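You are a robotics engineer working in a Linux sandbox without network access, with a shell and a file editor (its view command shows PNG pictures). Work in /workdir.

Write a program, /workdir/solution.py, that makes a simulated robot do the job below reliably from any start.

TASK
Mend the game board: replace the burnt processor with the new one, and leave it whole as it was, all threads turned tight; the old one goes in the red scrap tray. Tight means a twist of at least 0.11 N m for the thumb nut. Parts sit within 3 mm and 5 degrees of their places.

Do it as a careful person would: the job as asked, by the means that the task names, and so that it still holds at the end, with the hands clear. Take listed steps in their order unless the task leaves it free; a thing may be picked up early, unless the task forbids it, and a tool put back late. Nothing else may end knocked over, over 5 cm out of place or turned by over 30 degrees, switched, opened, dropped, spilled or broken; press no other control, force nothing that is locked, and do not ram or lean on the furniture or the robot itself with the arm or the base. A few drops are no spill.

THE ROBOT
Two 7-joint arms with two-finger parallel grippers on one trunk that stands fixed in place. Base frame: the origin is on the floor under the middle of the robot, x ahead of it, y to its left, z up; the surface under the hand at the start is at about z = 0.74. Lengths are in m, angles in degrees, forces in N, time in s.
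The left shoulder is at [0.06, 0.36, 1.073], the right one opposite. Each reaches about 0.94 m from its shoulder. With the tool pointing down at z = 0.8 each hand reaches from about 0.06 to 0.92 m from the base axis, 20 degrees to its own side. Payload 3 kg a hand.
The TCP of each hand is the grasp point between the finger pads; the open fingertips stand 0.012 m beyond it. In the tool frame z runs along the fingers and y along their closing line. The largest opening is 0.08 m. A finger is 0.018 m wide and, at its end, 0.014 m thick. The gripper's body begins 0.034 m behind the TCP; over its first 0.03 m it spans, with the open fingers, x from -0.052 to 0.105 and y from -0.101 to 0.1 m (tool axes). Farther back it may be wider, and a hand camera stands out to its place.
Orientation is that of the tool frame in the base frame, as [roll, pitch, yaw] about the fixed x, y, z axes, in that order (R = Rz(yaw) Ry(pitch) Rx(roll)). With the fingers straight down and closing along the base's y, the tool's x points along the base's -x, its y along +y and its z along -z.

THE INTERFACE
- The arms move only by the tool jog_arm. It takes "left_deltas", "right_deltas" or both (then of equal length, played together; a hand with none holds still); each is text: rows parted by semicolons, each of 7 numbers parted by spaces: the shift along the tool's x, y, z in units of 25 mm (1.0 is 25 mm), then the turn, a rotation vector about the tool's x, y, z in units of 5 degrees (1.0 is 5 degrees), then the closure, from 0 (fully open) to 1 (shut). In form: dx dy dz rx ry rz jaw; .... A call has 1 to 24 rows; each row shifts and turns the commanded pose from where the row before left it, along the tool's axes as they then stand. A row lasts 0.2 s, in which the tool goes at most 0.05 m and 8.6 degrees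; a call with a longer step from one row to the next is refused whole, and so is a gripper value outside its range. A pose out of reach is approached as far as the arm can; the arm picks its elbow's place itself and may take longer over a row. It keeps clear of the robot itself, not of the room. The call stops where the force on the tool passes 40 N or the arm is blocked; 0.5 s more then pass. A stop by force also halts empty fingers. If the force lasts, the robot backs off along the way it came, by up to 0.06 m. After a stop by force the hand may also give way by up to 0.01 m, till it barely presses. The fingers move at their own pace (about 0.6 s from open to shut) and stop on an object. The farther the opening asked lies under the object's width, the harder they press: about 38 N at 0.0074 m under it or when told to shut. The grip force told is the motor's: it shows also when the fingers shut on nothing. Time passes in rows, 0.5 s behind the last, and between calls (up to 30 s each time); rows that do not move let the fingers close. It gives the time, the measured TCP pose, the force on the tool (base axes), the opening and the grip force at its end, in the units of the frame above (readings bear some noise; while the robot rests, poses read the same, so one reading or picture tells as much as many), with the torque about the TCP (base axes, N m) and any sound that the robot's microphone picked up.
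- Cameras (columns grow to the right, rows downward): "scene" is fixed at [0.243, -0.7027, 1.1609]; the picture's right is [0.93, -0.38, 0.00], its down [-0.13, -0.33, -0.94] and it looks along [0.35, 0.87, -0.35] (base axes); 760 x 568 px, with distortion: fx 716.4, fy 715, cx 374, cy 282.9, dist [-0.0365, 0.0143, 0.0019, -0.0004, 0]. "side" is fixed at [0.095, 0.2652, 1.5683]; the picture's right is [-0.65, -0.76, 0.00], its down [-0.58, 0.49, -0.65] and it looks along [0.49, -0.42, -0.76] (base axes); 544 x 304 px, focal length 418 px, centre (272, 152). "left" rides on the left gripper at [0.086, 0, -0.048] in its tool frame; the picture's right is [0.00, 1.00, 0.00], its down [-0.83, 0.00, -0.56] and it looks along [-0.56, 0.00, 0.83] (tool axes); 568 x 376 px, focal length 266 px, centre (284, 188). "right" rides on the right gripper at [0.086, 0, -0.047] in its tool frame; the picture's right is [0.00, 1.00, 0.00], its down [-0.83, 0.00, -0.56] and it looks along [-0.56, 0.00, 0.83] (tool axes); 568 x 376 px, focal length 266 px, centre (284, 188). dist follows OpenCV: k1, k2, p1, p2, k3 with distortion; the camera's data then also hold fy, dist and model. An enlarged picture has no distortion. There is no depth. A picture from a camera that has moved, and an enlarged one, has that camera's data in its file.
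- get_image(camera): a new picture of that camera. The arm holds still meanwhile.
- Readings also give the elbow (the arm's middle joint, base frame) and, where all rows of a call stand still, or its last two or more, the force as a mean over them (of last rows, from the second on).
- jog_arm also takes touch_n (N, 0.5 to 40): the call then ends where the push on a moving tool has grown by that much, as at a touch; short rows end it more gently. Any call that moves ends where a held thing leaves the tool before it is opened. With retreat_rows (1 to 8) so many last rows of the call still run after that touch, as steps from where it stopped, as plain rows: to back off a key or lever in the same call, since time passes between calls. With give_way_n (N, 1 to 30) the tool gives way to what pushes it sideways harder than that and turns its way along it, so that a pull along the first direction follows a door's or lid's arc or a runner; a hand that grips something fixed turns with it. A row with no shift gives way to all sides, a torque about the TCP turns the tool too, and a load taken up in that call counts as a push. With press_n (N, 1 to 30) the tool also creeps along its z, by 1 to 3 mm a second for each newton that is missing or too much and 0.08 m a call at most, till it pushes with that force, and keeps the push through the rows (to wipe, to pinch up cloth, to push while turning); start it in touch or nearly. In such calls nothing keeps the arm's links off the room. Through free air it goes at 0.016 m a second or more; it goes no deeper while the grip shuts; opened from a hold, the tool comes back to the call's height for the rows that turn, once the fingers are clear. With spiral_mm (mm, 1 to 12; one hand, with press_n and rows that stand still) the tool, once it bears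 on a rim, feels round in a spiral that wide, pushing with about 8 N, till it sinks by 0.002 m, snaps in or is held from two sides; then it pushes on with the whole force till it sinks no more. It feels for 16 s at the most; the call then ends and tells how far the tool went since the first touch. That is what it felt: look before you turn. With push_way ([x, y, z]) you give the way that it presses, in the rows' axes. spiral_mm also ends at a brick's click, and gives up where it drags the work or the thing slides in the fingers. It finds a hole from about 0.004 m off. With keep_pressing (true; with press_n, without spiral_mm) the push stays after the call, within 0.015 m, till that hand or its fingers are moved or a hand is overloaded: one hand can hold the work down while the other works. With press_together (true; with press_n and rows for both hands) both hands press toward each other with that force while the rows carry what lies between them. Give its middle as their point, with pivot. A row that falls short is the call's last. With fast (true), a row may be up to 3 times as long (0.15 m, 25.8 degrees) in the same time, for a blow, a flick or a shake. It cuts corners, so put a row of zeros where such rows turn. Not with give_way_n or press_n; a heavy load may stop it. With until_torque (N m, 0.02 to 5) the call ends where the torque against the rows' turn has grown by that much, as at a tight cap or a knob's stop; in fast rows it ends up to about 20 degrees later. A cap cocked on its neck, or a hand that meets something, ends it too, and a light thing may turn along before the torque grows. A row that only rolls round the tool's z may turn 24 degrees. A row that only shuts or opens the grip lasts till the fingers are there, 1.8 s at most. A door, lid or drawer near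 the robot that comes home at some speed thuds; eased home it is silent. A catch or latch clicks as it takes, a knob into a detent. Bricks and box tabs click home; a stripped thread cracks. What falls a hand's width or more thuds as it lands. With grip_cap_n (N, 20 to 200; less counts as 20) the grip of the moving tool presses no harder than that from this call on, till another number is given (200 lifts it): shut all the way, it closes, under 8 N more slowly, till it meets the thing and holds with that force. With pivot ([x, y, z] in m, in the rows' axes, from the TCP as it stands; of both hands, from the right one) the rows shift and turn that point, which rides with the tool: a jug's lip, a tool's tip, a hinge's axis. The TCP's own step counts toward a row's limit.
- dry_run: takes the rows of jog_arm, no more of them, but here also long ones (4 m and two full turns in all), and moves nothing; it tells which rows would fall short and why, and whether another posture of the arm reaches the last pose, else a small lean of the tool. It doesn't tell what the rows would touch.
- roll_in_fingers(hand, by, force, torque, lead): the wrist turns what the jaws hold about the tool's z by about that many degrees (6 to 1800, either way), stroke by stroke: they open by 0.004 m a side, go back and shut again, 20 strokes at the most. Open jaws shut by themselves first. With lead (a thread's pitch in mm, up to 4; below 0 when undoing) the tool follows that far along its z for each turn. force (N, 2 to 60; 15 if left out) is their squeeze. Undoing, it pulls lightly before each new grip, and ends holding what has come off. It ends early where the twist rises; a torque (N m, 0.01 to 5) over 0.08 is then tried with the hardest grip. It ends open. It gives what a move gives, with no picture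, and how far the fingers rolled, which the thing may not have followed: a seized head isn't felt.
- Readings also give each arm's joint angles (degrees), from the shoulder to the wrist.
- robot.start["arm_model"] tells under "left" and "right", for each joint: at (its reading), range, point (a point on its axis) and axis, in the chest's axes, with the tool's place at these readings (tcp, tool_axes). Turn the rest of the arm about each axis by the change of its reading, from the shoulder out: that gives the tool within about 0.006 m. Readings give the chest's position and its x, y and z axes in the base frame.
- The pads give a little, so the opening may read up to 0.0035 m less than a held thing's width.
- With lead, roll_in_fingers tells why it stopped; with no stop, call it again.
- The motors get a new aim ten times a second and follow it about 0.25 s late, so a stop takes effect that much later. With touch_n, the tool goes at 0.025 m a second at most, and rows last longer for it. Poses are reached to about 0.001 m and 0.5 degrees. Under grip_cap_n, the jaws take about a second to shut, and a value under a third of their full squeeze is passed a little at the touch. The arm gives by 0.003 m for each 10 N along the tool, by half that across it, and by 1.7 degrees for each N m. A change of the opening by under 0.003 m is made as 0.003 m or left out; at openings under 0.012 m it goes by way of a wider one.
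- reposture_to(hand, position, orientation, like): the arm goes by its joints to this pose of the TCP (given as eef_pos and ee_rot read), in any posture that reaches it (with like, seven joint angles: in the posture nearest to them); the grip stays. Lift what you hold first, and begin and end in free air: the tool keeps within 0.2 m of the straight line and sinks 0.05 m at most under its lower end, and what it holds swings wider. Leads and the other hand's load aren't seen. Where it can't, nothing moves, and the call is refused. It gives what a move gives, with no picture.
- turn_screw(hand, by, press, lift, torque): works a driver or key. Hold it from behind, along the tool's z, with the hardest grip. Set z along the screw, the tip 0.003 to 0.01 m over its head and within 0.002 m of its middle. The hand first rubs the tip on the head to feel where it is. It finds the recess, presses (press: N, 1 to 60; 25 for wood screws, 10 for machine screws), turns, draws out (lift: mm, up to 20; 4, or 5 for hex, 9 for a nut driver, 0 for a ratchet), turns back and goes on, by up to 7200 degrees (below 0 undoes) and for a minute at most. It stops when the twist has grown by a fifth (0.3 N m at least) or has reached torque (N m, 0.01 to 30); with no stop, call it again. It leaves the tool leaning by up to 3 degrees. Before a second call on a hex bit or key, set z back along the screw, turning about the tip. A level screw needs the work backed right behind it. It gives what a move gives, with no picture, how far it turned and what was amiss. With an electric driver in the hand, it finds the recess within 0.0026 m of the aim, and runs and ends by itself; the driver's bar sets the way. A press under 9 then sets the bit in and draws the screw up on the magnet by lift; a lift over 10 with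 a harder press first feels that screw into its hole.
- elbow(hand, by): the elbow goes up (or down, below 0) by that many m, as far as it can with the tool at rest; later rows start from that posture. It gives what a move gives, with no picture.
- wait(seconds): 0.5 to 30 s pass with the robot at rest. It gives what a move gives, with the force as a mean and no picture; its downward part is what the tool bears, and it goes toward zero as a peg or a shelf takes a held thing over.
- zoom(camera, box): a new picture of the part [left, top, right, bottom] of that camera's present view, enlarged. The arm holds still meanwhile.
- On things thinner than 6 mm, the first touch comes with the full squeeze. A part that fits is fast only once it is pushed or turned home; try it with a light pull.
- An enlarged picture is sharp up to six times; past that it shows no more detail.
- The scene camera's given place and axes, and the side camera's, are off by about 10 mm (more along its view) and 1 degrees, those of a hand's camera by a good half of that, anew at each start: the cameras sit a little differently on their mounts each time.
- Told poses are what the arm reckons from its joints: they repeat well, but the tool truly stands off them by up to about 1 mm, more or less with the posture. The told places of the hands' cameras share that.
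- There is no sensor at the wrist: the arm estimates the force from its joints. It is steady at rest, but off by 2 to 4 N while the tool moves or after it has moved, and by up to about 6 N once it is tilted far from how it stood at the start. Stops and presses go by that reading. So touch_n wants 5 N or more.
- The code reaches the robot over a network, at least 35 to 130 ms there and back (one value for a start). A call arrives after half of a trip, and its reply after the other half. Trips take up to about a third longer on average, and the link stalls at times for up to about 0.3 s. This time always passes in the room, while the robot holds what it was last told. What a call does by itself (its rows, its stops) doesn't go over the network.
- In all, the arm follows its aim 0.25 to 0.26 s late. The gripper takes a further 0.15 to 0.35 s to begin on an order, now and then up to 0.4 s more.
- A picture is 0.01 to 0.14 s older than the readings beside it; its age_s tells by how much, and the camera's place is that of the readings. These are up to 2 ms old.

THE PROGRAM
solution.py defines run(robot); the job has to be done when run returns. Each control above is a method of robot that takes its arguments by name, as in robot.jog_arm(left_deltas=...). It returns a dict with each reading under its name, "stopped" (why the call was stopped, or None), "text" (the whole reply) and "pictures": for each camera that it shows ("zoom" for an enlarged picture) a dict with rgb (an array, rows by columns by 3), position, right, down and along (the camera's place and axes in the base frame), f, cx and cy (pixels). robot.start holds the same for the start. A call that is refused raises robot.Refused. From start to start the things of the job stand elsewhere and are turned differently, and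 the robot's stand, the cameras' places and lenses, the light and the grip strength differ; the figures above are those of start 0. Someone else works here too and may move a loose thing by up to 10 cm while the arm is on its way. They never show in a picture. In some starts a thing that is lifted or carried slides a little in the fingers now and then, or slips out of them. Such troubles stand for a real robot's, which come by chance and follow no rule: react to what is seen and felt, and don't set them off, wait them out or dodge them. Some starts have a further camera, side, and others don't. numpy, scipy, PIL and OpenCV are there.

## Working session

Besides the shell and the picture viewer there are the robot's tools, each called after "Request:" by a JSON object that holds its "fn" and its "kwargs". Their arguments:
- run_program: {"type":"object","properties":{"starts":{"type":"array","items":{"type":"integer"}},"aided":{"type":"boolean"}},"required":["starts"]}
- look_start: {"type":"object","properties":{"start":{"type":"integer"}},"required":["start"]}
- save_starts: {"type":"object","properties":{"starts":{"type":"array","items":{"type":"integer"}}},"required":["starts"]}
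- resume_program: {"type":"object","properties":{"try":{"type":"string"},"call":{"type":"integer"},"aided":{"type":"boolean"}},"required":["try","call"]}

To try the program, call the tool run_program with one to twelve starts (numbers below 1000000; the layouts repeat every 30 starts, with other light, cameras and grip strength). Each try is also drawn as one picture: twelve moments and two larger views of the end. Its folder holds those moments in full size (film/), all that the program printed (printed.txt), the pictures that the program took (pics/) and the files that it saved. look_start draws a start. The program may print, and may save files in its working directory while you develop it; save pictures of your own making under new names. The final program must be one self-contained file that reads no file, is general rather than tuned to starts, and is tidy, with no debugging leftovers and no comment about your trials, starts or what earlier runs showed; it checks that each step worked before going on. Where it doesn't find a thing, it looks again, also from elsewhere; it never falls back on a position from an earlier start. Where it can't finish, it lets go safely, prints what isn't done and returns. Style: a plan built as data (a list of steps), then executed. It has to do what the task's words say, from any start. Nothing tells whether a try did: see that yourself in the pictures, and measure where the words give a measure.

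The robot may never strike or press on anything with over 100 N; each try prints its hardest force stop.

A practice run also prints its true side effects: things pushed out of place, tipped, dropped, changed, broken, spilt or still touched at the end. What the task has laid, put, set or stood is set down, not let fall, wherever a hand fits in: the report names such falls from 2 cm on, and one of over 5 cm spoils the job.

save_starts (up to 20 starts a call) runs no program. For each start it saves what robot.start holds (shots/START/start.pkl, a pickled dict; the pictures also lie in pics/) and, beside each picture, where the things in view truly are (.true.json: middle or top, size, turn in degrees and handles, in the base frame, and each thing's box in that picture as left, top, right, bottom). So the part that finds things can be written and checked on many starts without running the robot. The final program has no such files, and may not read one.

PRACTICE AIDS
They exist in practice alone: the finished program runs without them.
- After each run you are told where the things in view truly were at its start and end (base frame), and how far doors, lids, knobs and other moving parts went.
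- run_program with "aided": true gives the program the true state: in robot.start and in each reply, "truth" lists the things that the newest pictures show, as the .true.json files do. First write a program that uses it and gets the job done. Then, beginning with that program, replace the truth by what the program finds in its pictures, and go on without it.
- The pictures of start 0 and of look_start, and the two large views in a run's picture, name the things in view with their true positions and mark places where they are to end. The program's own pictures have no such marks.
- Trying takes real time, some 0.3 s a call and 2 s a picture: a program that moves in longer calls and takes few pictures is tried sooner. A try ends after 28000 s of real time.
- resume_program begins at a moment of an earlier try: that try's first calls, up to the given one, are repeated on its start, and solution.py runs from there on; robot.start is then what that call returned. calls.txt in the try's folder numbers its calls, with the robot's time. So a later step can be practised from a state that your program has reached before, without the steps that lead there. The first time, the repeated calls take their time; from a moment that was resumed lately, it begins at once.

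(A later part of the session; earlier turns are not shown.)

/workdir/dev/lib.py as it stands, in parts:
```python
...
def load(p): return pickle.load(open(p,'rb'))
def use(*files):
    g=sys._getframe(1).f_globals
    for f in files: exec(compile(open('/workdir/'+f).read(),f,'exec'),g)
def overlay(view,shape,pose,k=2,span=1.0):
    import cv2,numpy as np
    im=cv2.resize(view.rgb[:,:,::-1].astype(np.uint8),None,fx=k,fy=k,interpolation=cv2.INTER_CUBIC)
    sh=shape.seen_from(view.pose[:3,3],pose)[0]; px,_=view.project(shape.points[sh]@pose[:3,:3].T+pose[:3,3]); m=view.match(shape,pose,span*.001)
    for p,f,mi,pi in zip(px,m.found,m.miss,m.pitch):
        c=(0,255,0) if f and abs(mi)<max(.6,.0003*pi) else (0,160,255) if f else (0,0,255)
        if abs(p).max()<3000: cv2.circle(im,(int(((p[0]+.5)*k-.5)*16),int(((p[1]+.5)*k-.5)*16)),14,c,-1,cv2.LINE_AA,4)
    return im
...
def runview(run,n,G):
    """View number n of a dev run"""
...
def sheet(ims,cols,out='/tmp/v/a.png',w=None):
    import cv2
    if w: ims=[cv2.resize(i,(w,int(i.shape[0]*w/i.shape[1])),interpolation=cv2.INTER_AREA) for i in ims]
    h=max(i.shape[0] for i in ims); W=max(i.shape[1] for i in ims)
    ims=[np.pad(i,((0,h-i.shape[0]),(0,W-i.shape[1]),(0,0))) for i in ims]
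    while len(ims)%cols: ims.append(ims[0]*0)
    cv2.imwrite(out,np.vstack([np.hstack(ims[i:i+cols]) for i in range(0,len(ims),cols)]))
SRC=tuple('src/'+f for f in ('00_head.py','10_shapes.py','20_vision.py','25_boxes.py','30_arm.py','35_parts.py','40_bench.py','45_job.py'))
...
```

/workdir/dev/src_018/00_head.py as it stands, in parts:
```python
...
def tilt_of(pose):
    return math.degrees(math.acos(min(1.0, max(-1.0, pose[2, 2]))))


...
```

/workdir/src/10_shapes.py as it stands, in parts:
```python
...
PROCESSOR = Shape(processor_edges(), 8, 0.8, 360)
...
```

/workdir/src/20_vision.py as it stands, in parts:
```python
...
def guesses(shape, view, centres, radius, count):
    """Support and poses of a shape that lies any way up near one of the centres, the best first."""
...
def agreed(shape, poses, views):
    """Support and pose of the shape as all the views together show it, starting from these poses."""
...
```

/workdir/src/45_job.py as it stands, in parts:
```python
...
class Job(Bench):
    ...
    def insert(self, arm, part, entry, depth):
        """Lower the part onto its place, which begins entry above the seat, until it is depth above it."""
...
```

```bash
cd /workdir; cat src/45_job.py src/50_plan.py
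```

```text
# --------------------------------------------------------------------------
# The job
# --------------------------------------------------------------------------

STROKE = 11 * ROLL_ROW
TIGHT_NM = 0.15
MEETING = np.array([0.45, 0.0, 0.98])   # where one hand passes a part to the other


class Job(Bench):
    def bring(self, name, place):
        """Get a part to its seat, the mat or the scrap tray, and see that it is there."""
        part = self.parts[name]
        if part.place == "spares" and part.pose is None:
            part.pose = self.tray("spares")
        for _ in range(8):
            arm = self.ready(self.arm_to_bring(part, place))
            self.locate(arm, part)
            if part.place == place:
                return part.tried.clear()
            if part.shape is NUT and part.place == "seat":
                self.unscrew(arm, part)
            else:
                self.pick(arm, part, place)
            if not self.suits(arm, part, part.hold, place):
                upside_down = part.shape is not NUT and tilt_of(part.hold) > 177
                self.park(self.turn_over(arm, part) if upside_down else arm, part)
                continue
            part.tried.clear()
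            if place == "scrap":
                return self.throw_out(arm, part)
            self.mount(arm, part)
        raise Trouble("the %s doesn't get there" % name)

    def goal(self, part, place):
        return self.tray("scrap") if place == "scrap" else self.board @ part.seat

    def arm_to_bring(self, part, place):
        start = self.board @ part.seat if part.place == "seat" else part.pose
        arm = self.arm_for(start) if place == "mat" else self.arm_for(start, self.goal(part, place))
        if part.place == place and self.active.distance(start) < REACH:
            return self.active
        return arm if arm.distance(start) < REACH else self.arm_for(start)

    def suits(self, arm, part, hold, place):
        """Whether this arm can bring the part there with this hold, without laying it down in between."""
        goal = self.goal(part, place)
        if place == "mat" or arm.distance(goal) > REACH and arm is not self.arm_for(goal):
            return False
        return place == "scrap" or (part.held_plainly(hold)
                                    and (part.shape is NUT or arm.can_face(goal @ np.linalg.inv(hold))))

    # ---- taking

    def choose(self, arm, part, options):
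        """The best of the (cost, hand pose, opening) options, with the room round the hand counted in."""
        behind = max(self.board[0, 3] + 0.11, options[0][1][0, 3] + 0.04)
        standing = np.concatenate([self.standing(part), BENCH_BOX, pose_at(behind, self.board[1, 3], TABLE_Z) @ LEAFLET_BOX])
        queue = [(option[0], False, number) for number, option in enumerate(options)]
        heapq.heapify(queue)
        while queue:
            cost, counted, number = heapq.heappop(queue)
            _, hand, opening = options[number]
            if counted and arm.reaches(hand):
                return hand, opening
            if not counted:
                way = [hand, hand @ pose_at(z=0.015), hand @ pose_at(z=0.03), raised(hand, 0.015), raised(hand, 0.04)]
                moving = np.concatenate([pose @ hand_boxes(part.width, opening) for pose in way])
                heapq.heappush(queue, (cost + crowding(moving, standing), True, number))
        raise Trouble("the hand can't get at the %s" % part.name)

    def plan_grasp(self, arm, part, place):
        if part.place == "seat":
            grasp = at_height(part.pose, TABLE_Z + part.seat[2, 3] + part.grip + part.nudge)
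            return grasp if arm.can_face(grasp) else grasp @ pose_at(yaw=180), part.opening
        options = []
        for cost, hand, opening in part.grasps():
            hold = between(hand, part.pose)
            cost += tilt_of(hand) / 60 + abs(arm.wrist_for(hand) - 20) / 1000
            cost += 0 if self.suits(arm, part, hold, place) else 1 + part.effort(hold)
            cost += sum(3 * math.exp(-np.linalg.norm(twist_of(between(hand, tried)) / slack(6, 6, 30, 30)))
                        for tried in part.tried)
            options.append((cost, hand, opening))
        return self.choose(arm, part, options)

    def pick(self, arm, part, place):
        """Grip a part that is free, and lift it clear."""
        if arm.distance(part.pose) > REACH + 0.02 and arm is not self.arm_for(part.pose):
            raise Trouble("the %s is out of this arm's reach" % part.name)
        grasp, opening = self.plan_grasp(arm, part, place)
        part.tried.append(grasp)
        way, near = grasp[:3, 2], grasp @ pose_at(z=0.03)
        arm.jaw = 1 - opening / 0.08
        arm.travel(arm.over(near))
        depth = way @ grasp[:3, 3]
        if tilt_of(grasp) < 1 or not arm.feel((near[2, 3], 5 * MM)):
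            arm.feel((depth + 4 * MM, 5 * MM), (depth, 2 * MM), way=way)
        if way @ arm.pose[:3, 3] > depth + 2.5 * MM:
            raise Trouble("the hand can't get down to the %s" % part.name)
        arm.settle(grasp)
        arm.shut()
        if not arm.holds(part):
            part.nudge = np.clip(part.nudge + math.copysign(0.7 * MM, arm.width - part.width), -1.5 * MM, 1.5 * MM)
            raise Trouble("the grip missed the %s" % part.name)
        self.lift(arm, part, pose_at(*between(arm.pose, grasp)[:3, 3] * (1, 0, 1)) @ between(grasp, part.pose))

    def lift(self, arm, part, hold):
        start, came_from = arm.pose[2, 3], part.place
        arm.take_load(part, hold)
        if came_from not in FLOORS and arm.feel((start + 6 * MM, 2 * MM), (arm.over(arm.aim)[2, 3], 5 * MM), touch=9):
            arm.feel((start, 2 * MM))
            on_stud = part.shape is NUT and apart(arm.pose @ hold, self.board @ part.seat) < 3 * MM
            arm.unload("seat" if on_stud else "loose")
            raise Trouble("the %s doesn't come free" % part.name)
        arm.rise()

    def turn_over(self, giver, part):
        """Pass a part that is held upside down to the other hand, which takes it from the other side."""
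        taker = next(arm for arm in self.arms if arm is not giver)
        self.active, taker.jaw = None, 1 - (part.opening + 6 * MM) / 0.08
        facing = {}
        for arm, yaw in ((giver, -90 * giver.sign), (taker, 0)):
            arm.travel(pose_at(*MEETING + (0, 0.2 * arm.sign, 0), yaw))
            facing[arm] = pose_of(MEETING, (-math.pi / 2 * arm.sign, 0, 0)) @ pose_at(yaw=yaw)
        giver.move(facing[giver] @ pose_at(z=0.03))
        grasp = facing[taker].copy()
        grasp[:3, 3] = part.shape.middle(giver.pose @ part.hold) + grasp[:3, 2] * (part.grip - part.shape.height / 2)
        taker.move(grasp @ pose_at(z=0.06))
        depth = grasp[:3, 2] @ grasp[:3, 3]
        if taker.feel((depth, 4 * MM), way=grasp[:3, 2]):
            raise Trouble("the hands can't meet round the %s" % part.name)
        taker.settle(grasp)
        taker.shut()
        if not taker.holds(part):
            raise Trouble("the grip missed the %s" % part.name)
        giver.unload("loose")
        taker.take_load(part, pose_at(0, 0, -part.grip, 90 * round(yaw_of(between(taker.pose, part.pose)) / 90)))
        giver.open(part.opening + 6 * MM)
        return self.use(taker)

    # ---- putting

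    def release(self, arm, part, place):
        arm.unload(place)
        arm.open(part.opening)
        arm.rise()

    def set_down(self, arm, part, spot, place, lean=0.0):
        """Lower the part in the hand until it stands on the spot, and let go."""
        options = []
        for turn in range(-180, 180, 30):
            hand = spot @ pose_at(yaw=turn - yaw_of(part.hold)) @ pitched(lean)
            options.append((abs(turn) / 180, at_height(hand, FLOORS[place] + arm.hang(hand)), part.opening))
        hand, _ = self.choose(arm, part, options)
        arm.travel(raised(hand, 0.02))
        arm.feel((hand[2, 3] + 8 * MM, 4 * MM), (hand[2, 3] - 2.5 * MM, 2 * MM))
        self.release(arm, part, place if tilt_of(arm.pose @ part.hold) < 8 else "loose")

    def park(self, arm, part):
        lean, _ = part.way_down(part.hold)
        lean = lean if abs(lean) > 3 else 0.0
        self.set_down(arm, part, self.free_spot(part, 0.12 if abs(lean) > 10 else 0.07), "mat", lean)

    def see_scrap_tray(self, arm):
        for _ in range(3):
            tray = self.trays["scrap"]
            arm.travel(arm.within_reach(pose_at(*tray[:2, 3], CLEAR_Z + 0.02)))
            if not self.spot_tray(arm.look(), "scrap", tray[:2, 3], 0.13):
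                del self.trays["scrap"]
                break
            if apart(tray, self.trays["scrap"]) < 10 * MM:
                return self.trays["scrap"]
        raise Trouble("the scrap tray isn't where it was seen")

    def throw_out(self, arm, part):
        self.set_down(arm, part, self.see_scrap_tray(arm), "scrap")
        self.locate(arm, part)
        part.place = "loose"
        x, y, z = apply(np.linalg.inv(self.see_scrap_tray(arm)), part.shape.middle(part.pose))
        if max(abs(x), abs(y)) > 0.04 or z > 0.025:
            raise Trouble("the %s isn't in the scrap tray" % part.name)
        part.place = "scrap"

    def check_hold(self, arm, view, part):
        """Measure how the part sits in the fingers."""
        expected = arm.pose @ part.hold
        close = arm.zoom(view, apply(expected, part.shape.points))
        pose, share = fit(part.shape, expected, [close], slack(0.6, 0.4, 0.4, 1), (1.2, 0.8, 0.5, 0.4))
        for x, z in ((0, 0), (-3, 0), (3, 0), (0, -3), (-3, -3), (3, -3), (0, -6)):
            start = arm.pose @ pose_at(x * MM, 0, z * MM) @ part.hold
            slid, better = fit(part.shape, start, [close], slack(4, 4, 8, 2), (4, 3, 2, 1.4, 1, 0.7, 0.5, 0.4))
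            if better > share + 0.15:
                pose, share = slid, better - 0.14
        hold = between(arm.pose, pose)
        if share < 0.45 or tilt_of(hold) > 3 or part.shape is NUT and math.hypot(*hold[:2, 3]) > 1.2 * MM:
            raise Trouble("the %s has shifted in the fingers" % part.name)
        part.hold = pose_at(*hold[:3, 3], 0 if part.shape is NUT else yaw_of(hold))

    def line_up(self, arm, part):
        """Bring the part in the hand just over its place.  Returns the hand's pose for it seated."""
        for _ in range(4):
            before = self.board @ part.seat
            hover = at_height(before, STUD_TOP + 5 * MM) @ np.linalg.inv(part.hold)
            if part.shape is NUT:
                hover = arm.with_wrist(hover, 30)
            if apart(arm.pose, hover) < 0.01:
                arm.move(hover, arm.swing(hover))
            else:
                arm.travel(hover)
            view = arm.look()
            if not self.track_board(view):
                self.see_board(arm)
            elif apart(before, self.board @ part.seat) < 4 * MM:
                self.check_hold(arm, view, part)
                seat = self.board @ part.seat
                if part.shape is NUT:
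                    seat = pose_at(*seat[:3, 3], yaw_of(arm.aim))
                return seat @ np.linalg.inv(part.hold)
        raise Trouble("the board can't be made out")

    def insert(self, arm, part, entry, depth):
        """Lower the part onto its place, which begins entry above the seat, until it is depth above it."""
        for attempt in range(3):
            goal = self.line_up(arm, part)
            seated = goal[2, 3]
            arm.settle(raised(goal, entry + 2.5 * MM))
            arm.feel((seated + max(depth, entry - 4 * MM), 1.2 * MM), (seated + depth + 3 * MM, 4 * MM),
                     (seated + depth - 1.5 * MM, 1.5 * MM))
            if arm.pose[2, 3] > seated + depth + 1.5 * MM and attempt:
                arm.play([arm.row()] * 3, press_n=8, spiral_mm=3)
            if arm.pose[2, 3] < seated + depth + 1.5 * MM:
                return
            arm.feel((STUD_TOP + 5 * MM - part.hold[2, 3], 3 * MM), touch=12)
        raise Trouble("the %s doesn't go into its place" % part.name)

    def mount(self, arm, part):
        entry = 4.5 * MM if part.shape is PROCESSOR else STUD_TOP - TABLE_Z - part.seat[2, 3]
        self.insert(arm, part, entry, THREAD if part.shape is NUT else 0.0)
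        if part.shape is not NUT:
            return self.release(arm, part, "seat")
        arm.unload("seat")
        room = arm.wrist_for(arm.aim) - WRIST[0] if arm.sign > 0 else WRIST[1] - arm.wrist_for(arm.aim)
        self.stroke(arm, part, -min(room, STROKE), back=0)

    # ---- threads

    def rise_of(self, nut):
        """How far a nut stood above its seat when it was last seen on its stud."""
        if nut.place != "seat":
            raise Trouble("the %s isn't on its thread" % nut.name)
        return between(self.board @ nut.seat, nut.pose)[2, 3]

    def straddle(self, arm, nut, rise, way):
        """Put the open fingers round a nut, the wrist wound up for strokes that way (1 undoes)."""
        place = raised(self.board @ nut.seat, nut.grip + max(0.0, rise))
        place = arm.with_wrist(place, 72 if way * arm.sign < 0 else 72 - STROKE)
        arm.jaw = 1 - nut.opening / 0.08
        arm.travel(raised(place, 0.02))
        if arm.feel((place[2, 3], 4 * MM)) and arm.pose[2, 3] > place[2, 3] + 2 * MM:
            raise Trouble("the hand can't get down to the %s" % nut.name)
        arm.settle(place)

    def stroke(self, arm, nut, degrees, back=None):
        """Grip, turn, let go and turn back."""
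        wide = 1 - nut.opening / 0.08
        rows = [arm.row(jaw=1.0), *arm.roll_rows(degrees, jaw=1.0), arm.row(jaw=wide)]
        if arm.play(rows + arm.roll_rows(-degrees if back is None else back, jaw=wide), grip_cap_n=GRIP_N):
            raise Trouble("the hand was stopped while turning the %s" % nut.name)

    def unscrew(self, arm, nut):
        """Turn the nut off its stud and lift it clear."""
        for _ in range(5):
            rise = self.rise_of(nut)
            strokes = min(4, round((THREAD - 0.4 * MM - rise) / PITCH * 360 / STROKE))
            self.straddle(arm, nut, rise, 1)
            if strokes < 2:
                break
            for _ in range(strokes):
                self.stroke(arm, nut, STROKE)
            self.locate(arm, nut)
        else:
            raise Trouble("the %s doesn't turn" % nut.name)
        reply = self.robot.roll_in_fingers(hand=arm.side, by=-900, lead=-PITCH / MM, force=20)
        arm.read(reply)
        arm.aim, arm.jaw, nut.place = arm.pose, 1 - nut.opening / 0.08, "loose"
        if "come off" not in reply["text"]:
            raise Trouble("the %s doesn't come off" % nut.name)
        arm.shut()
        self.lift(arm, nut, pose_at(z=-nut.grip))

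    def screw_on(self, name):
        """Set a nut on its stud and turn it until it is tight."""
        nut, before = self.parts[name], math.inf
        self.bring(name, "seat")
        for _ in range(6):
            arm, rise = self.active, self.rise_of(nut)
            turning = 0.5 * MM < rise < before - 0.3 * MM
            if not turning and rise > 2 * MM:
                break
            self.straddle(arm, nut, rise - MM, -1)
            if turning:
                for _ in range(min(4, math.ceil(rise / PITCH * 360 / STROKE))):
                    self.stroke(arm, nut, -STROKE)
            elif self.twist_home(arm, nut):
                return
            before = rise
            self.locate(arm, nut)
        nut.place = "loose"
        raise Trouble("the %s doesn't come tight" % name)

    def twist_home(self, arm, nut):
        """Turn the nut slowly until it has twice in a row resisted with more than the twist needed."""
        start, resisted = arm.aim, 0
        for _ in range(5):
            arm.shut()
            stopped = arm.play(arm.roll_rows(-160, 8), until_torque=TIGHT_NM)
            resisted = resisted + 1 if stopped and "torque" in stopped else 0
            arm.open(nut.opening)
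            if resisted == 2:
                return True
            arm.move(start, arm.swing(start))
        return False

    # ---- leaving off

    def withdraw(self):
        for arm in self.arms:
            if arm.load:
                arm.feel((TABLE_Z, 4 * MM))
                self.release(arm, arm.load, "loose")
            self.rest(arm)

    def recover(self):
        """Get to a safe state: the hands up, and nothing in them."""
        for arm in sorted(self.arms, key=lambda arm: arm.load is not None):
            if arm.load is None and arm.jaw == 1:
                arm.open(min(0.08, arm.width + 0.012))
            arm.feel((arm.over(arm.pose)[2, 3], 4 * MM), touch=15)
            if arm.load:
                self.park(self.use(arm), arm.load)


# --------------------------------------------------------------------------
# The plan
# --------------------------------------------------------------------------

PLAN = [
    ("find the board", Job.find_board),
    ("find room on the mat", Job.map_mat),
    ("take off the first nut", Job.bring, "first nut", "mat"),
    ("take off the second nut", Job.bring, "second nut", "mat"),
    ("take off the fan guard", Job.bring, "fan guard", "mat"),
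    ("take off the fan", Job.bring, "fan", "mat"),
    ("take off the heat sink", Job.bring, "heat sink", "mat"),
    ("put the burnt processor in the scrap tray", Job.bring, "burnt processor", "scrap"),
    ("put in the new processor", Job.bring, "new processor", "seat"),
    ("put on the heat sink", Job.bring, "heat sink", "seat"),
    ("put on the fan", Job.bring, "fan", "seat"),
    ("put on the fan guard", Job.bring, "fan guard", "seat"),
    ("screw the first nut tight", Job.screw_on, "first nut"),
    ("screw the second nut tight", Job.screw_on, "second nut"),
    ("make sure that the first nut is still tight", Job.screw_on, "first nut"),
    ("take the hands away", Job.withdraw),
]
ATTEMPTS = 10
PATIENCE = 1200     # seconds after which a step is not begun again


def attempt(job, action, *arguments):
    """Run one action.  Tells whether it worked."""
    try:
        action(job, *arguments)
        return True
    except (Trouble, job.robot.Refused) as trouble:
        print("  trouble:", trouble)
        return False


def carry_out(job, action, *arguments):
    """Try a step until it works, going back to a safe state after each failure."""
    began = job.time
    for _ in range(ATTEMPTS):
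        if attempt(job, action, *arguments):
            return True
        if not any(attempt(job, Job.recover) for _ in range(3)) or job.time > began + PATIENCE:
            break
    return False


def run(robot):
    job = Job(robot)
    for number, (_, action, *arguments) in enumerate(PLAN):
        if not carry_out(job, action, *arguments):
            attempt(job, Job.withdraw)
            print("Not done:", "; ".join(step[0] for step in PLAN[number:]))
            return
    print("The board is mended.")
```

```bash
cd /workdir; cat dev/spy.py dev/lib.py dev/inject2.py dev/lg.sh; ls; ls tries 2>/dev/null | tail -30
```

```text
# ======================= development logging (not part of the final program)
import pickle as _pk, time as _tm, traceback as _tb
_L = open("log.txt", "w")
_S = dict(t=0.0, n=0, truth=None, views=[], depth=0)
def _log(*a):
    print("%6.1f %4d " % (_S["t"], _S["n"]) + "  " * _S["depth"] + " ".join(str(x) for x in a), file=_L, flush=True)
def _p(pose):
    if pose is None: return "None"
    return "(%.1f %.1f %.1f y%.1f t%.1f)" % (*(pose[:3, 3] * 1e3), yaw_of(pose), tilt_of(pose))
def _fmt(x):
    if isinstance(x, np.ndarray) and x.shape == (4, 4): return _p(x)
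    if isinstance(x, Part): return "<%s %s>" % (x.name, x.place)
    if isinstance(x, Arm): return x.side
    if isinstance(x, View): return "view%d" % x.number
    if isinstance(x, Shape): return [k for k, v in globals().items() if v is x][0]
    if isinstance(x, (float, np.floating)): return "%.4f" % x
    if isinstance(x, (list, tuple)): return "[" + " ".join(_fmt(v) for v in x[:3]) + "]"
    if isinstance(x, np.ndarray): return np.array2string(x, precision=3, suppress_small=True, threshold=8).replace("\n", "")
    return str(x)
class _Robot:
    def __init__(s, robot):
        s.robot, s.start, s.Refused = robot, robot.start, robot.Refused
        s.truth(robot.start)
    def truth(s, r):
        tr = r.get("truth")
        if not tr: return
        _S["truth"] = tr
        things = tr["things"] if isinstance(tr, dict) else tr
        seen = _S.setdefault("seen", {})
        k = {}
        for t in things:
            if "centre" not in t or "yaw" not in t: continue
            k[t["name"]] = k.get(t["name"], 0) + 1
            key = t["name"] + str(k[t["name"]])
            val = "%s yaw %.0f tilt %s" % ([round(v * 1e3) for v in t["centre"]], t["yaw"] + 90, t.get("tilt"))
            if seen.get(key) != val:
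                seen[key] = val; _log("      TRUTH", key, val)
    def __getattr__(s, name):
        def call(**kw):
            _S["n"] += 1
            r = getattr(s.robot, name)(**kw)
            _S["t"] = r.get("time", _S["t"])
            side = "left" if "left_deltas" in kw or kw.get("hand") == "left" else "right"
            if name in ("get_image", "zoom"):
                s.truth(r)
            elif name == "dry_run":
                _log("  . dry", r["text"][:150])
            else:
                rows = kw.get(side + "_deltas", "")
                opts = {k: v for k, v in kw.items() if not k.endswith("deltas")}
                _log("  . %s %s n%d %s -> %s w%.1f g%.0f F%s M%.2f j7 %.0f %s" % (name[:4], side[0], rows.count(";") + 1, opts or "",
                     np.round(np.array(r[side + "_eef_pos"]) * 1e3, 1).tolist(), r[side + "_width"] * 1e3, r[side + "_grasp_force"],
                     np.round(r[side + "_ft_force"], 1).tolist(), r[side + "_moment"][2], r[side + "_joint angles"][6], "STOP " + r["stopped"] if r["stopped"] else ""))
                extra = [l for l in r["text"].split("\n") if l and not l.startswith(("left_", "right_", "time", "chest"))]
                if extra and (name != "jog_arm" or "sound" in r["text"].lower() or "reach" in r["text"] or "press_n" in kw or "heard" in r["text"]): _log("    text:", " | ".join(extra)[:400])
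            return r
        return call
_vi = View.__init__
def _view_init(self, picture, tcp, offset, mount):
    _vi(self, picture, tcp, offset, mount)
    self.number = _S["n"]
    _S["views"].append(dict(n=_S["n"], told=self.told, mount=mount, f=self.f, centre=self.centre, truth=_S["truth"], tcp=np.array(tcp)))
View.__init__ = _view_init
def _wrap(owner, name, quiet=False):
    f = getattr(owner, name) if owner else globals()[name]
    def g(*a, **k):
        args = " ".join(_fmt(x) for x in (a[1:] if owner else a))
        if not quiet: _log(name, args)
        _S["depth"] += 1; t0 = _tm.process_time()
        try:
            r = f(*a, **k)
        except Exception as e:
            _S["depth"] -= 1; _log("!!", name, type(e).__name__, e); raise
        _S["depth"] -= 1
        if quiet: _log(name, args[:90], "=>", _fmt(r), "cpu%.1f" % (_tm.process_time() - t0))
        elif r is not None: _log(name, "=>", _fmt(r))
        if name == "check_hold": _log("hold", _p(a[-1].hold), twist_of(a[-1].hold)[3:].round(3))
        if name == "locate": _log("located", _fmt(a[2]), _p(a[2].pose))
        if name in ("pick", "turn_over"): _log("hold", _p(a[2].hold))
        if name == "map_mat": _log("free", len(a[0].free[0]))
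        if name == "track_board": _log("board", _p(a[0].board))
        if name == "calibrate": _log("board", _p(a[0].board), "mount", (twist_of(a[1].mount) * ([1e3] * 3 + [57.3] * 3)).round(2))
        if name == "settle": _log("settled", ((a[0].pose - a[1])[:3, 3] * 1e3).round(2), "yaw %.2f tilt %.2f" % (wrapped(yaw_of(a[0].pose) - yaw_of(a[1])), tilt_of(a[0].pose)))
        return r
    if owner: setattr(owner, name, g)
    else: globals()[name] = g
    return f, g
_swap = {}
for _c in (Bench, Job):
  for _n, _f in list(vars(_c).items()):
    if callable(_f) and not _n.startswith("_") and _n not in ("survey", "use", "arm_for", "ready", "leads", "others", "standing", "goal", "suits", "tray", "arm_to_bring"):
        _a, _b = _wrap(_c, _n, _n in ("choose", "rise_of", "free_spot")); _swap[_a] = _b
PLAN = [(s[0], _swap.get(s[1], s[1]), *s[2:]) for s in PLAN]
for _n in ("settle", "feel"): _wrap(Arm, _n)
for _n in ("find", "tray_kind", "guesses", "agreed"): _wrap(None, _n, True)
_fit = fit
def fit(shape, pose, views, *a, **k):
    r = _fit(shape, pose, views, *a, **k)
    import sys
    if sys._getframe(1).f_code.co_name not in ("find", "<listcomp>", "evidence", "guesses", "agreed"):
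        _log("fit", _fmt(shape), _fmt(views), _p(pose), "=>", _p(r[0]), "%.2f" % r[1])
    return r
_run = run
def run(robot):
    try:
        _run(_Robot(robot))
        print("sim time %.0f, calls %d" % (_S["t"], _S["n"]))
    except Exception:
        _log(_tb.format_exc()); print(_tb.format_exc()[-600:])
    finally:
        _pk.dump(_S["views"], open("views.pkl", "wb"))
import pickle,sys,time,glob,json
def load(p): return pickle.load(open(p,'rb'))
def use(*files):
    g=sys._getframe(1).f_globals
    for f in files: exec(compile(open('/workdir/'+f).read(),f,'exec'),g)
def overlay(view,shape,pose,k=2,span=1.0):
    import cv2,numpy as np
    im=cv2.resize(view.rgb[:,:,::-1].astype(np.uint8),None,fx=k,fy=k,interpolation=cv2.INTER_CUBIC)
    sh=shape.seen_from(view.pose[:3,3],pose)[0]; px,_=view.project(shape.points[sh]@pose[:3,:3].T+pose[:3,3]); m=view.match(shape,pose,span*.001)
    for p,f,mi,pi in zip(px,m.found,m.miss,m.pitch):
        c=(0,255,0) if f and abs(mi)<max(.6,.0003*pi) else (0,160,255) if f else (0,0,255)
        if abs(p).max()<3000: cv2.circle(im,(int(((p[0]+.5)*k-.5)*16),int(((p[1]+.5)*k-.5)*16)),14,c,-1,cv2.LINE_AA,4)
    return im
def thing(tr,name): return [t for t in tr if t['name']==name]
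import numpy as np
from scipy.spatial.transform import Rotation
OFF=np.array([[0,1,0],[-.8264,0,-.5631],[-.5631,0,.8264]])@np.array([.0857,0,-.0478])
def tool(d):
    r=d['read']; side=d['side']; T=np.eye(4); T[:3,:3]=Rotation.from_euler('xyz',r[side+'_ee_rot'],degrees=True).as_matrix(); T[:3,3]=r[side+'_eef_pos']; return T
def runview(run,n,G):
    """View number n of a dev run"""
    from PIL import Image
    k,d=[(k,v) for k,v in enumerate(load(f'/workdir/runs/{run}/views.pkl')) if v['n']==n][0]
    fs=sorted((int(f.split('/')[-1].split('_')[0]),f) for f in glob.glob(f'/workdir/runs/{run}/pics/*.png'))
    f=[f for i,f in fs if i][k]
    v=G['View'].__new__(G['View']); v.rgb=np.asarray(Image.open(f).convert('RGB'),np.float32); v.blurred={}
    v.f,v.centre,v.told,v.mount=d['f'],d['centre'],d['told'],d['mount']; v.truth=d['truth']; v.tcp=d['tcp']; v.d=d
    return v
def sheet(ims,cols,out='/tmp/v/a.png',w=None):
    import cv2
    if w: ims=[cv2.resize(i,(w,int(i.shape[0]*w/i.shape[1])),interpolation=cv2.INTER_AREA) for i in ims]
    h=max(i.shape[0] for i in ims); W=max(i.shape[1] for i in ims)
    ims=[np.pad(i,((0,h-i.shape[0]),(0,W-i.shape[1]),(0,0))) for i in ims]
    while len(ims)%cols: ims.append(ims[0]*0)
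    cv2.imwrite(out,np.vstack([np.hstack(ims[i:i+cols]) for i in range(0,len(ims),cols)]))
SRC=tuple('src/'+f for f in ('00_head.py','10_shapes.py','20_vision.py','25_boxes.py','30_arm.py','35_parts.py','40_bench.py','45_job.py'))
np.set_printoptions(precision=2,suppress=True,linewidth=170)
import re
def logfits(run,shape,pat=None):
    """(view number, start pose numbers, end pose numbers, share, context line) of the fits in a log"""
    out=[]; ctx=''
    for l in open(f'/workdir/runs/{run}/log.txt'):
        m=re.search(r' (examine|check_hold|nut_height) (left|right)',l)
        if m: ctx=l.strip()
        m=re.search(r'fit %s \[view(\d+)\] \((.*?)\) => \((.*?)\) ([\d.]+)'%shape,l)
        if m and (pat is None or re.search(pat,ctx)):
            num=lambda s:[float(x.lstrip('yt')) for x in s.split()]
            out.append((int(m[1]),num(m[2]),num(m[3]),float(m[4]),ctx))
    return out
def drops(pat='014_*'):
    return [(f.split('/')[-2],d) for f in sorted(glob.glob(f'/workdir/runs/{pat}/drops.pkl')) for d in load(f)]


# ======================= development only: let go of parts near the stack, to practise recovery
import random as _rnd
_R = _rnd.Random()
_left = {"first nut": 2, "second nut": 2, "fan guard": 1, "fan": 1, "heat sink": 1, "burnt processor": 1}
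_set_down = Job.set_down
SALT = 2
def _dropping(self, arm, part, spot, place, lean=0.0):
    if "seeded" not in _S:
        _S["seeded"] = True
        _R.seed(SALT + int(np.asarray(self.robot.start["pictures"]["scene"]["rgb"], np.int64).sum()))
    if _left.get(part.name) and tilt_of(part.hold) < 3:
        _left[part.name] -= 1
        r, a = _R.uniform(0.012, 0.075), _R.uniform(100, 260)
        arm.travel(arm.over(pose_at(self.board[0, 3] + r * math.cos(math.radians(a)), self.board[1, 3] + r * math.sin(math.radians(a)), 0.8, yaw_of(arm.aim))))
        _log("INJECT drop of", part.name, _p(arm.pose))
        arm.load = None
        arm.open(part.width + 0.006)
        arm.load = part
        arm.shut()
    return _set_down(self, arm, part, spot, place, lean)
Job.set_down = _dropping
PLAN = PLAN[:8]
class _Stop(Exception): pass
_look = Arm.look
def _watch(self):
    if _S["t"] > 1900: raise _Stop("watchdog")
    return _look(self)
Arm.look = _watch
_attempt = attempt
def attempt(job, action, *arguments):
    try:
        action(job, *arguments)
        return True
    except (Trouble, job.robot.Refused) as trouble:
        if "slipped" not in str(trouble): print("  %.0f" % _S["t"], trouble)
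        return False
#!/bin/sh
# lg.sh run from_time to_time [width] : compact log
awk -v a=$2 -v b=$3 '$1+0>=a && $1+0<=b' /workdir/runs/$1/log.txt | grep -v "TRUTH \(game\|yellow\|orange\|pink\|red\|teal\|brown\|large\|button\)\|fit BOARD\|track_board\|find BOARD\|see_board\| feel \| settle \|rise_of\|   text: " | sed 's/   */  /g; s/the commanded pose.*//; s/{.touch_n.: /{t/; s/{.grip_cap_n.: 28}/cap/; s/jog_ //; s/\[0\.0.*\]$//; s/ M-*0\.[0-9]*//' | cut -c1-${4:-150}
__pycache__
build.sh
dev
pics
runs
shots
solution.py
src
start0
summ.py
```

```bash
cd /workdir; cat dev/insp.py dev/t45.py dev/t42.py dev/eps.py; ls runs | tail -24; df -h /workdir | tail -1
```

```text
"""index of all inspections in dev runs -> /tmp/insp.pkl: run, shape, time, view numbers, lead, support, found pose numbers, truth"""
import sys; sys.path.insert(0,'/workdir/dev')
from lib import *
NAME={'NUT':'thumb nut','GUARD':'fan guard','FAN':'cooling fan','SINK':'heat sink'}
out=[]
for r in sorted(glob.glob('/workdir/runs/0[12]*_start*')):
    run=r.split('/')[-1]
    if run[:3]<'018': continue
    V={v['n']:v for v in load(r+'/views.pkl')}; cur=None; truth={}; board=None
    for l in open(r+'/log.txt'):
        m=re.search(r'TRUTH (.*?)(\d) \[(.*?)\] yaw (\S+) tilt (\S+)',l)
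        if m: truth[m[1]+m[2]]=(np.array(eval(m[3]))/1e3,float(m[5]) if m[5]!='None' else 0,float(m[4]))
        m=re.search(r'   board \((\S+) (\S+) (\S+) y(\S+)',l)
        if m: board=[float(x) for x in m.groups()]
        m=re.search(r' inspect (left|right) <(.*) loose> \((.*?)\)',l)
        if m: cur=dict(run=run,part=m[2],t=float(l.split()[0]),lead=[float(x.lstrip('yt')) for x in m[3].split()],views=[],board=board)
        m=re.search(r'guesses (\w+) view(\d+) \[\[([^\]]*)\]\]',l)
        if m and cur is not None: cur['views'].append(int(m[2])); cur['shape']=m[1]; cur['middle']=np.array([float(x) for x in m[3].split()])
        m=re.search(r'agreed .*=> \[(\S+) \((.*?)\)',l)
        if m and cur:
            cur['support']=float(m[1]); cur['found']=[float(x.lstrip('yt')) for x in m[2].split()]
            name=NAME.get(cur['shape'],cur['part'])
            c=[v for k,v in truth.items() if k[:-1]==name]
            cur['truth']=min(c,key=lambda v:np.linalg.norm(v[0]-cur['middle'])) if c else None
            cur['all']=dict(truth)
            out.append(cur); cur=None
pickle.dump(out,open('/workdir/dev/insp.pkl','wb')); print(len(out))
import sys; sys.path.insert(0,'/workdir/dev')
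from lib import *
use(*SRC)
I=load('dev/insp.pkl'); ims=[]
for sh in ('NUT','GUARD','FAN','SINK','PROCESSOR'):
    T=[];F=[]
    for d in I:
        if d['shape']!=sh or d['run']=='019_start9': continue
        near=d['truth'] and np.linalg.norm(d['truth'][0]-d['middle'])<.018+globals()[sh].radius*.3
        (T if near else F).append((d['support'],d['run'][4:].replace('start','s'),int(d['t']),int(d['found'][4]),d['truth'] and d['truth'][1]))
    print(sh,len(T),'true low',[('%.2f'%x[0],*x[1:]) for x in sorted(T)[:7]]); print('   ',len(F),'false high',[('%.2f'%x[0],*x[1:4]) for x in sorted(F)[::-1][:6]])
for run,sh in (('020_start13','GUARD'),('020_start14','SINK')):
    c=[d for d in I if d['run']==run and d['shape']==sh and np.linalg.norm(d['truth'][0]-d['middle'])<.04]
    print(run,[(d['t'],d['support'],d['found'],d['middle']) for d in c[:3]],c and c[0]['truth'])
    if c: ims+=[runview(run,n,globals()).rgb[:,:,::-1].astype(np.uint8) for n in c[0]['views']]
sheet(ims,3,w=450)
import sys; sys.path.insert(0,'/workdir/dev')
from lib import *
import os
use(*[f.replace('src/',os.environ.get('SRCDIR','src')+'/') for f in SRC])
SH={'nut':NUT,'guard':GUARD,'fan':FAN,'sink':SINK,'processor':PROCESSOR}
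cases=[('019_start9','sink',np.array([.641,-.008,.760]),152,(375,379,383))]
cases+=[(r,d['name'].split()[-1],np.array(d['t']['centre']),d['t']['tilt'],[z for w,z in d['views']]) for r,d in drops()]
cases=[c for c in cases if c[1] in sys.argv[1].split(',') or sys.argv[1]=='all']
k,m=int(sys.argv[2]),int(sys.argv[3]); N=int(os.environ.get('N',12))
for run,name,c,tilt,ns in cases[k::m]:
    shape=SH[name]
    vs=[runview(run,n,globals()) for n in ns]
    G=[guesses(shape,v,[c+[.002,-.002,.003]],.012+.2*shape.radius,N)[:3] for v in vs]
    s,p=agreed(shape,[p for g in G for _,p in g],vs)
    e=np.linalg.norm(shape.middle(p)-c)*1e3
    bad=s<.3 or e>3 or abs(tilt_of(p)-tilt)>6
    print('BAD' if bad else 'ok ',name,run[4:],tilt,'s%.2f t%.0f e%.1f'%(s,tilt_of(p),e),' '.join('%.2f/%.0f'%(g[0][0],tilt_of(g[0][1])) for g in G),flush=True)
import re,sys,glob
for r in sorted(glob.glob('/workdir/runs/%s*'%sys.argv[1]),key=lambda s:int(s.split('start')[-1])):
    out=[]
    for l in open(r+'/log.txt'):
        t=l.split()[0] if l.split() else ''
        if 'INJECT' in l: out.append('\n  %s DROP %s:'%(t.split('.')[0],re.search(r'of (.*?) \(',l)[1].split()[-1]))
        elif 'bring Trouble' in l and 'slipped' in l and not out[-1:]==[] and 'DROP' not in out[-1]: out.append(' SLIP')
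        elif 'bring Trouble' in l and 'slipped' not in l: out.append(' !'+('miss' if 'missed' in l else 'down' if 'get down' in l else 'lost' if 'nowhere' in l else l.split('Trouble')[1].strip()[:30]))
        elif (m:=re.search(r'located <.* loose> \(\S+ \S+ (\S+) \S+ t(\S+)\)',l)): out.append(' [z%.0f t%.0f]'%(float(m[1])-740,float(m[2])))
        elif (m:=re.search(r'plan_grasp => .* t(\S+)\)',l)) and float(m[1])>3: out.append(' lean%.0f'%float(m[1]))
        elif (m:=re.search(r' set_down .* mat (\S+)',l)) and abs(float(m[1]))>3: out.append(' put%.0f'%float(m[1]))
        elif re.search(r' turn_over (left|right)',l): out.append(' TURN')
        elif 'passed its limit' in l: out.append(' FORCE@'+t)
    txt=''.join(out).split('\n')
    print(r.split('/')[-1],*[x for x in txt if len(x)>int(sys.argv[2])],sep='\n')
018_start25
018_start27
019_start0
019_start1
019_start2
019_start26
019_start28
019_start29
019_start3
019_start4
019_start5
019_start6
019_start7
019_start9
020_start11
020_start12
020_start13
020_start14
020_start16
020_start17
020_start20
020_start21
020_start23
020_start8
/dev/vda        252G  5.0G   77G   7% /
```

```bash
cd /workdir; mkdir -p /tmp/v; cat > dev/t46.py <<'E'
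import sys; sys.path.insert(0,'/workdir/dev')
from lib import *
use(*SRC)
I=load('dev/insp.pkl'); ims=[]
T=[];F=[]
for d in I:
    if d['shape']!='PROCESSOR': continue
    near=d['truth'] and np.linalg.norm(d['truth'][0]-d['middle'])<.018+PROCESSOR.radius*.3
    (T if near else F).append(d)
print(len(T),len(F))
for d in T: print('T',d['run'],d['t'],d['support'],d['found'],d['truth'][1])
F.sort(key=lambda d:-d['support'])
for d in F[:25]: print('F',d['run'],d['t'],d['support'],d['found'],d['board'])
E
python3 dev/t46.py
```

```text
18 27
T 018_start10 374.6 0.9074 [604.8, 292.4, 744.5, -1.2, 0.2] 0.0
T 018_start18 366.4 0.866 [592.1, 55.0, 756.4, 41.0, 0.4] 0.0
T 018_start25 509.9 0.8538 [473.4, -112.3, 757.0, 57.4, 1.3] 0.0
T 019_start0 512.0 0.9398 [485.6, 2.9, 756.7, -0.1, 1.2] 0.0
T 019_start2 377.0 0.9324 [563.9, 330.5, 744.8, 1.9, 0.7] 0.0
T 019_start28 615.2 0.8327 [604.1, 13.8, 761.1, -6.1, 21.8] 22.0
T 019_start3 527.1 0.9415 [758.7, -267.9, 752.2, -18.6, 1.1] 0.0
T 019_start6 545.9 0.958 [636.5, 55.1, 757.1, -7.8, 1.1] 0.0
T 020_start11 1141.8 0.5543 [471.4, -39.1, 762.2, -176.0, 179.8] 180.0
T 020_start11 1219.1 0.5695 [595.7, 204.5, 752.5, -107.6, 180.0] 180.0
T 020_start12 1323.8 0.8122 [707.4, 219.4, 740.4, 0.1, 0.4] 0.0
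T 020_start17 1268.0 0.9165 [593.9, 34.2, 754.2, -0.2, 0.2] 0.0
T 020_start17 1325.0 0.9107 [583.3, 273.8, 743.9, 96.8, 1.4] 0.0
T 020_start20 1305.5 0.8864 [673.9, -94.9, 758.0, -42.4, 15.1] 14.0
T 020_start21 1090.5 0.8352 [426.7, -152.5, 757.5, -2.5, 14.5] 14.0
T 020_start23 1081.5 0.895 [618.7, 131.4, 754.3, -46.8, 0.0] 0.0
T 020_start8 1348.4 0.6321 [471.3, -68.4, 748.0, 31.0, 179.1] 180.0
T 020_start8 1507.0 0.6291 [698.1, 167.3, 752.3, -156.7, 179.9] 180.0
F 020_start11 1096.6 0.4984 [521.4, -78.5, 757.4, 94.7, 179.4] [524.4, -77.1, 740.3, -14.4]
F 020_start8 1197.9 0.4148 [590.6, -29.1, 748.8, -9.6, 169.5] [643.8, -65.3, 740.2, -12.1]
F 020_start8 1030.3 0.4016 [633.6, -69.4, 776.1, -130.1, 178.5] [644.1, -65.3, 740.3, -12.1]
F 020_start16 1133.5 0.3771 [531.7, 129.1, 781.5, -19.0, 178.4] [544.5, 136.2, 740.0, 36.4]
F 020_start8 1289.7 0.3769 [591.6, -53.2, 753.0, -93.1, 170.8] [644.0, -65.1, 740.3, -12.1]
F 020_start16 1568.9 0.3691 [531.5, 128.9, 780.0, 2.7, 177.8] [542.6, 136.7, 739.9, 36.7]
F 020_start8 1077.5 0.3587 [633.9, -69.0, 776.0, -114.3, 178.8] [644.1, -65.2, 740.1, -12.1]
F 020_start8 980.8 0.3562 [628.3, -68.4, 780.3, 166.7, 169.5] [644.2, -65.0, 740.1, -12.1]
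F 020_start8 932.4 0.341 [632.2, -68.7, 777.2, 114.8, 170.6] [644.0, -65.4, 740.2, -12.1]
F 020_start16 1614.5 0.3407 [530.8, 128.8, 780.2, -34.2, 178.5] [542.6, 136.8, 740.1, 36.7]
F 020_start16 1468.1 0.3293 [533.4, 135.0, 771.1, 143.3, 166.1] [542.9, 136.7, 739.8, 36.7]
F 020_start16 1281.7 0.3268 [540.4, 150.4, 781.6, -127.4, 175.8] [542.8, 137.0, 740.0, 36.7]
F 020_start8 1240.9 0.3161 [591.6, -52.2, 753.6, -105.4, 170.8] [643.8, -65.2, 740.0, -12.1]
F 020_start23 1031.1 0.3058 [652.2, 116.6, 776.4, -114.0, 174.1] [662.7, 123.7, 740.3, -3.3]
F 020_start16 1180.5 0.3056 [542.2, 149.3, 780.9, -72.6, 176.4] [544.4, 136.4, 740.0, 36.5]
F 020_start23 982.3 0.2973 [659.6, 140.7, 784.8, 116.6, 171.6] [662.8, 123.8, 740.1, -3.3]
F 020_start16 1083.6 0.2895 [542.6, 149.1, 780.1, 103.5, 176.3] [544.7, 136.5, 740.1, 36.4]
F 020_start16 1396.8 0.2839 [542.5, 150.3, 779.0, -21.3, 178.1] [543.0, 137.0, 739.9, 36.7]
F 020_start16 1228.7 0.2806 [526.0, 132.1, 785.9, -15.8, 157.9] [544.4, 136.4, 740.0, 36.4]
F 020_start16 1518.1 0.2732 [562.6, 68.3, 787.9, 139.5, 151.8] [542.6, 136.7, 739.9, 36.7]
F 020_start16 1333.4 0.2692 [522.8, 133.6, 791.9, -16.2, 163.7] [543.0, 137.0, 739.9, 36.7]
F 020_start8 1127.8 0.2642 [625.9, -64.8, 792.3, -136.2, 173.5] [643.8, -65.3, 740.2, -12.1]
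F 020_start8 1327.3 0.2548 [590.1, -58.3, 742.6, 119.7, 153.6] [644.1, -65.2, 740.0, -12.1]
F 020_start8 1156.5 0.2285 [638.0, -123.6, 794.0, 61.0, 172.2] [643.8, -65.3, 740.2, -12.1]
F 020_start16 1362.3 0.2148 [506.3, 154.8, 801.7, -87.7, 150.8] [543.0, 137.0, 739.9, 36.7]
```

```bash
cd /workdir; cat > dev/t47.py <<'E'
import sys; sys.path.insert(0,'/workdir/dev')
from lib import *
use(*SRC)
I=load('dev/insp.pkl'); ims=[]
sel=[('020_start11',1141.8),('020_start8',1348.4),('020_start11',1096.6),('020_start8',1197.9),('020_start8',1030.3),('020_start16',1133.5)]
for run,t in sel:
    d=[d for d in I if d['run']==run and d['t']==t][0]
    vs=[runview(run,n,globals()) for n in d['views']]
    poses=[p for v in vs for _,p in guesses(PROCESSOR,v,[d['middle']],.012+.2*PROCESSOR.radius,12)[:3]]
    s,p=agreed(PROCESSOR,poses,vs)
    print(run,t,s,p[:3,3],tilt_of(p))
    ims+=[overlay(v,PROCESSOR,p,1) for v in vs]
sheet(ims,3,w=400)
E
python3 dev/t47.py
```

```text
020_start11 1141.8 0.5542693073252288 [ 0.47 -0.04  0.76] 179.8389086731771
020_start8 1348.4 0.6279908341760133 [ 0.47 -0.07  0.75] 179.13023551730052
020_start11 1096.6 0.4902930608388542 [ 0.52 -0.08  0.76] 179.43954740522474
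020_start8 1197.9 0.2270473813763437 [ 0.59 -0.02  0.75] 156.04910605628567
020_start8 1030.3 0.38526694387046995 [ 0.63 -0.07  0.78] 177.70858354340197
020_start16 1133.5 0.36834325073003665 [0.53 0.13 0.78] 178.40127085106047
```

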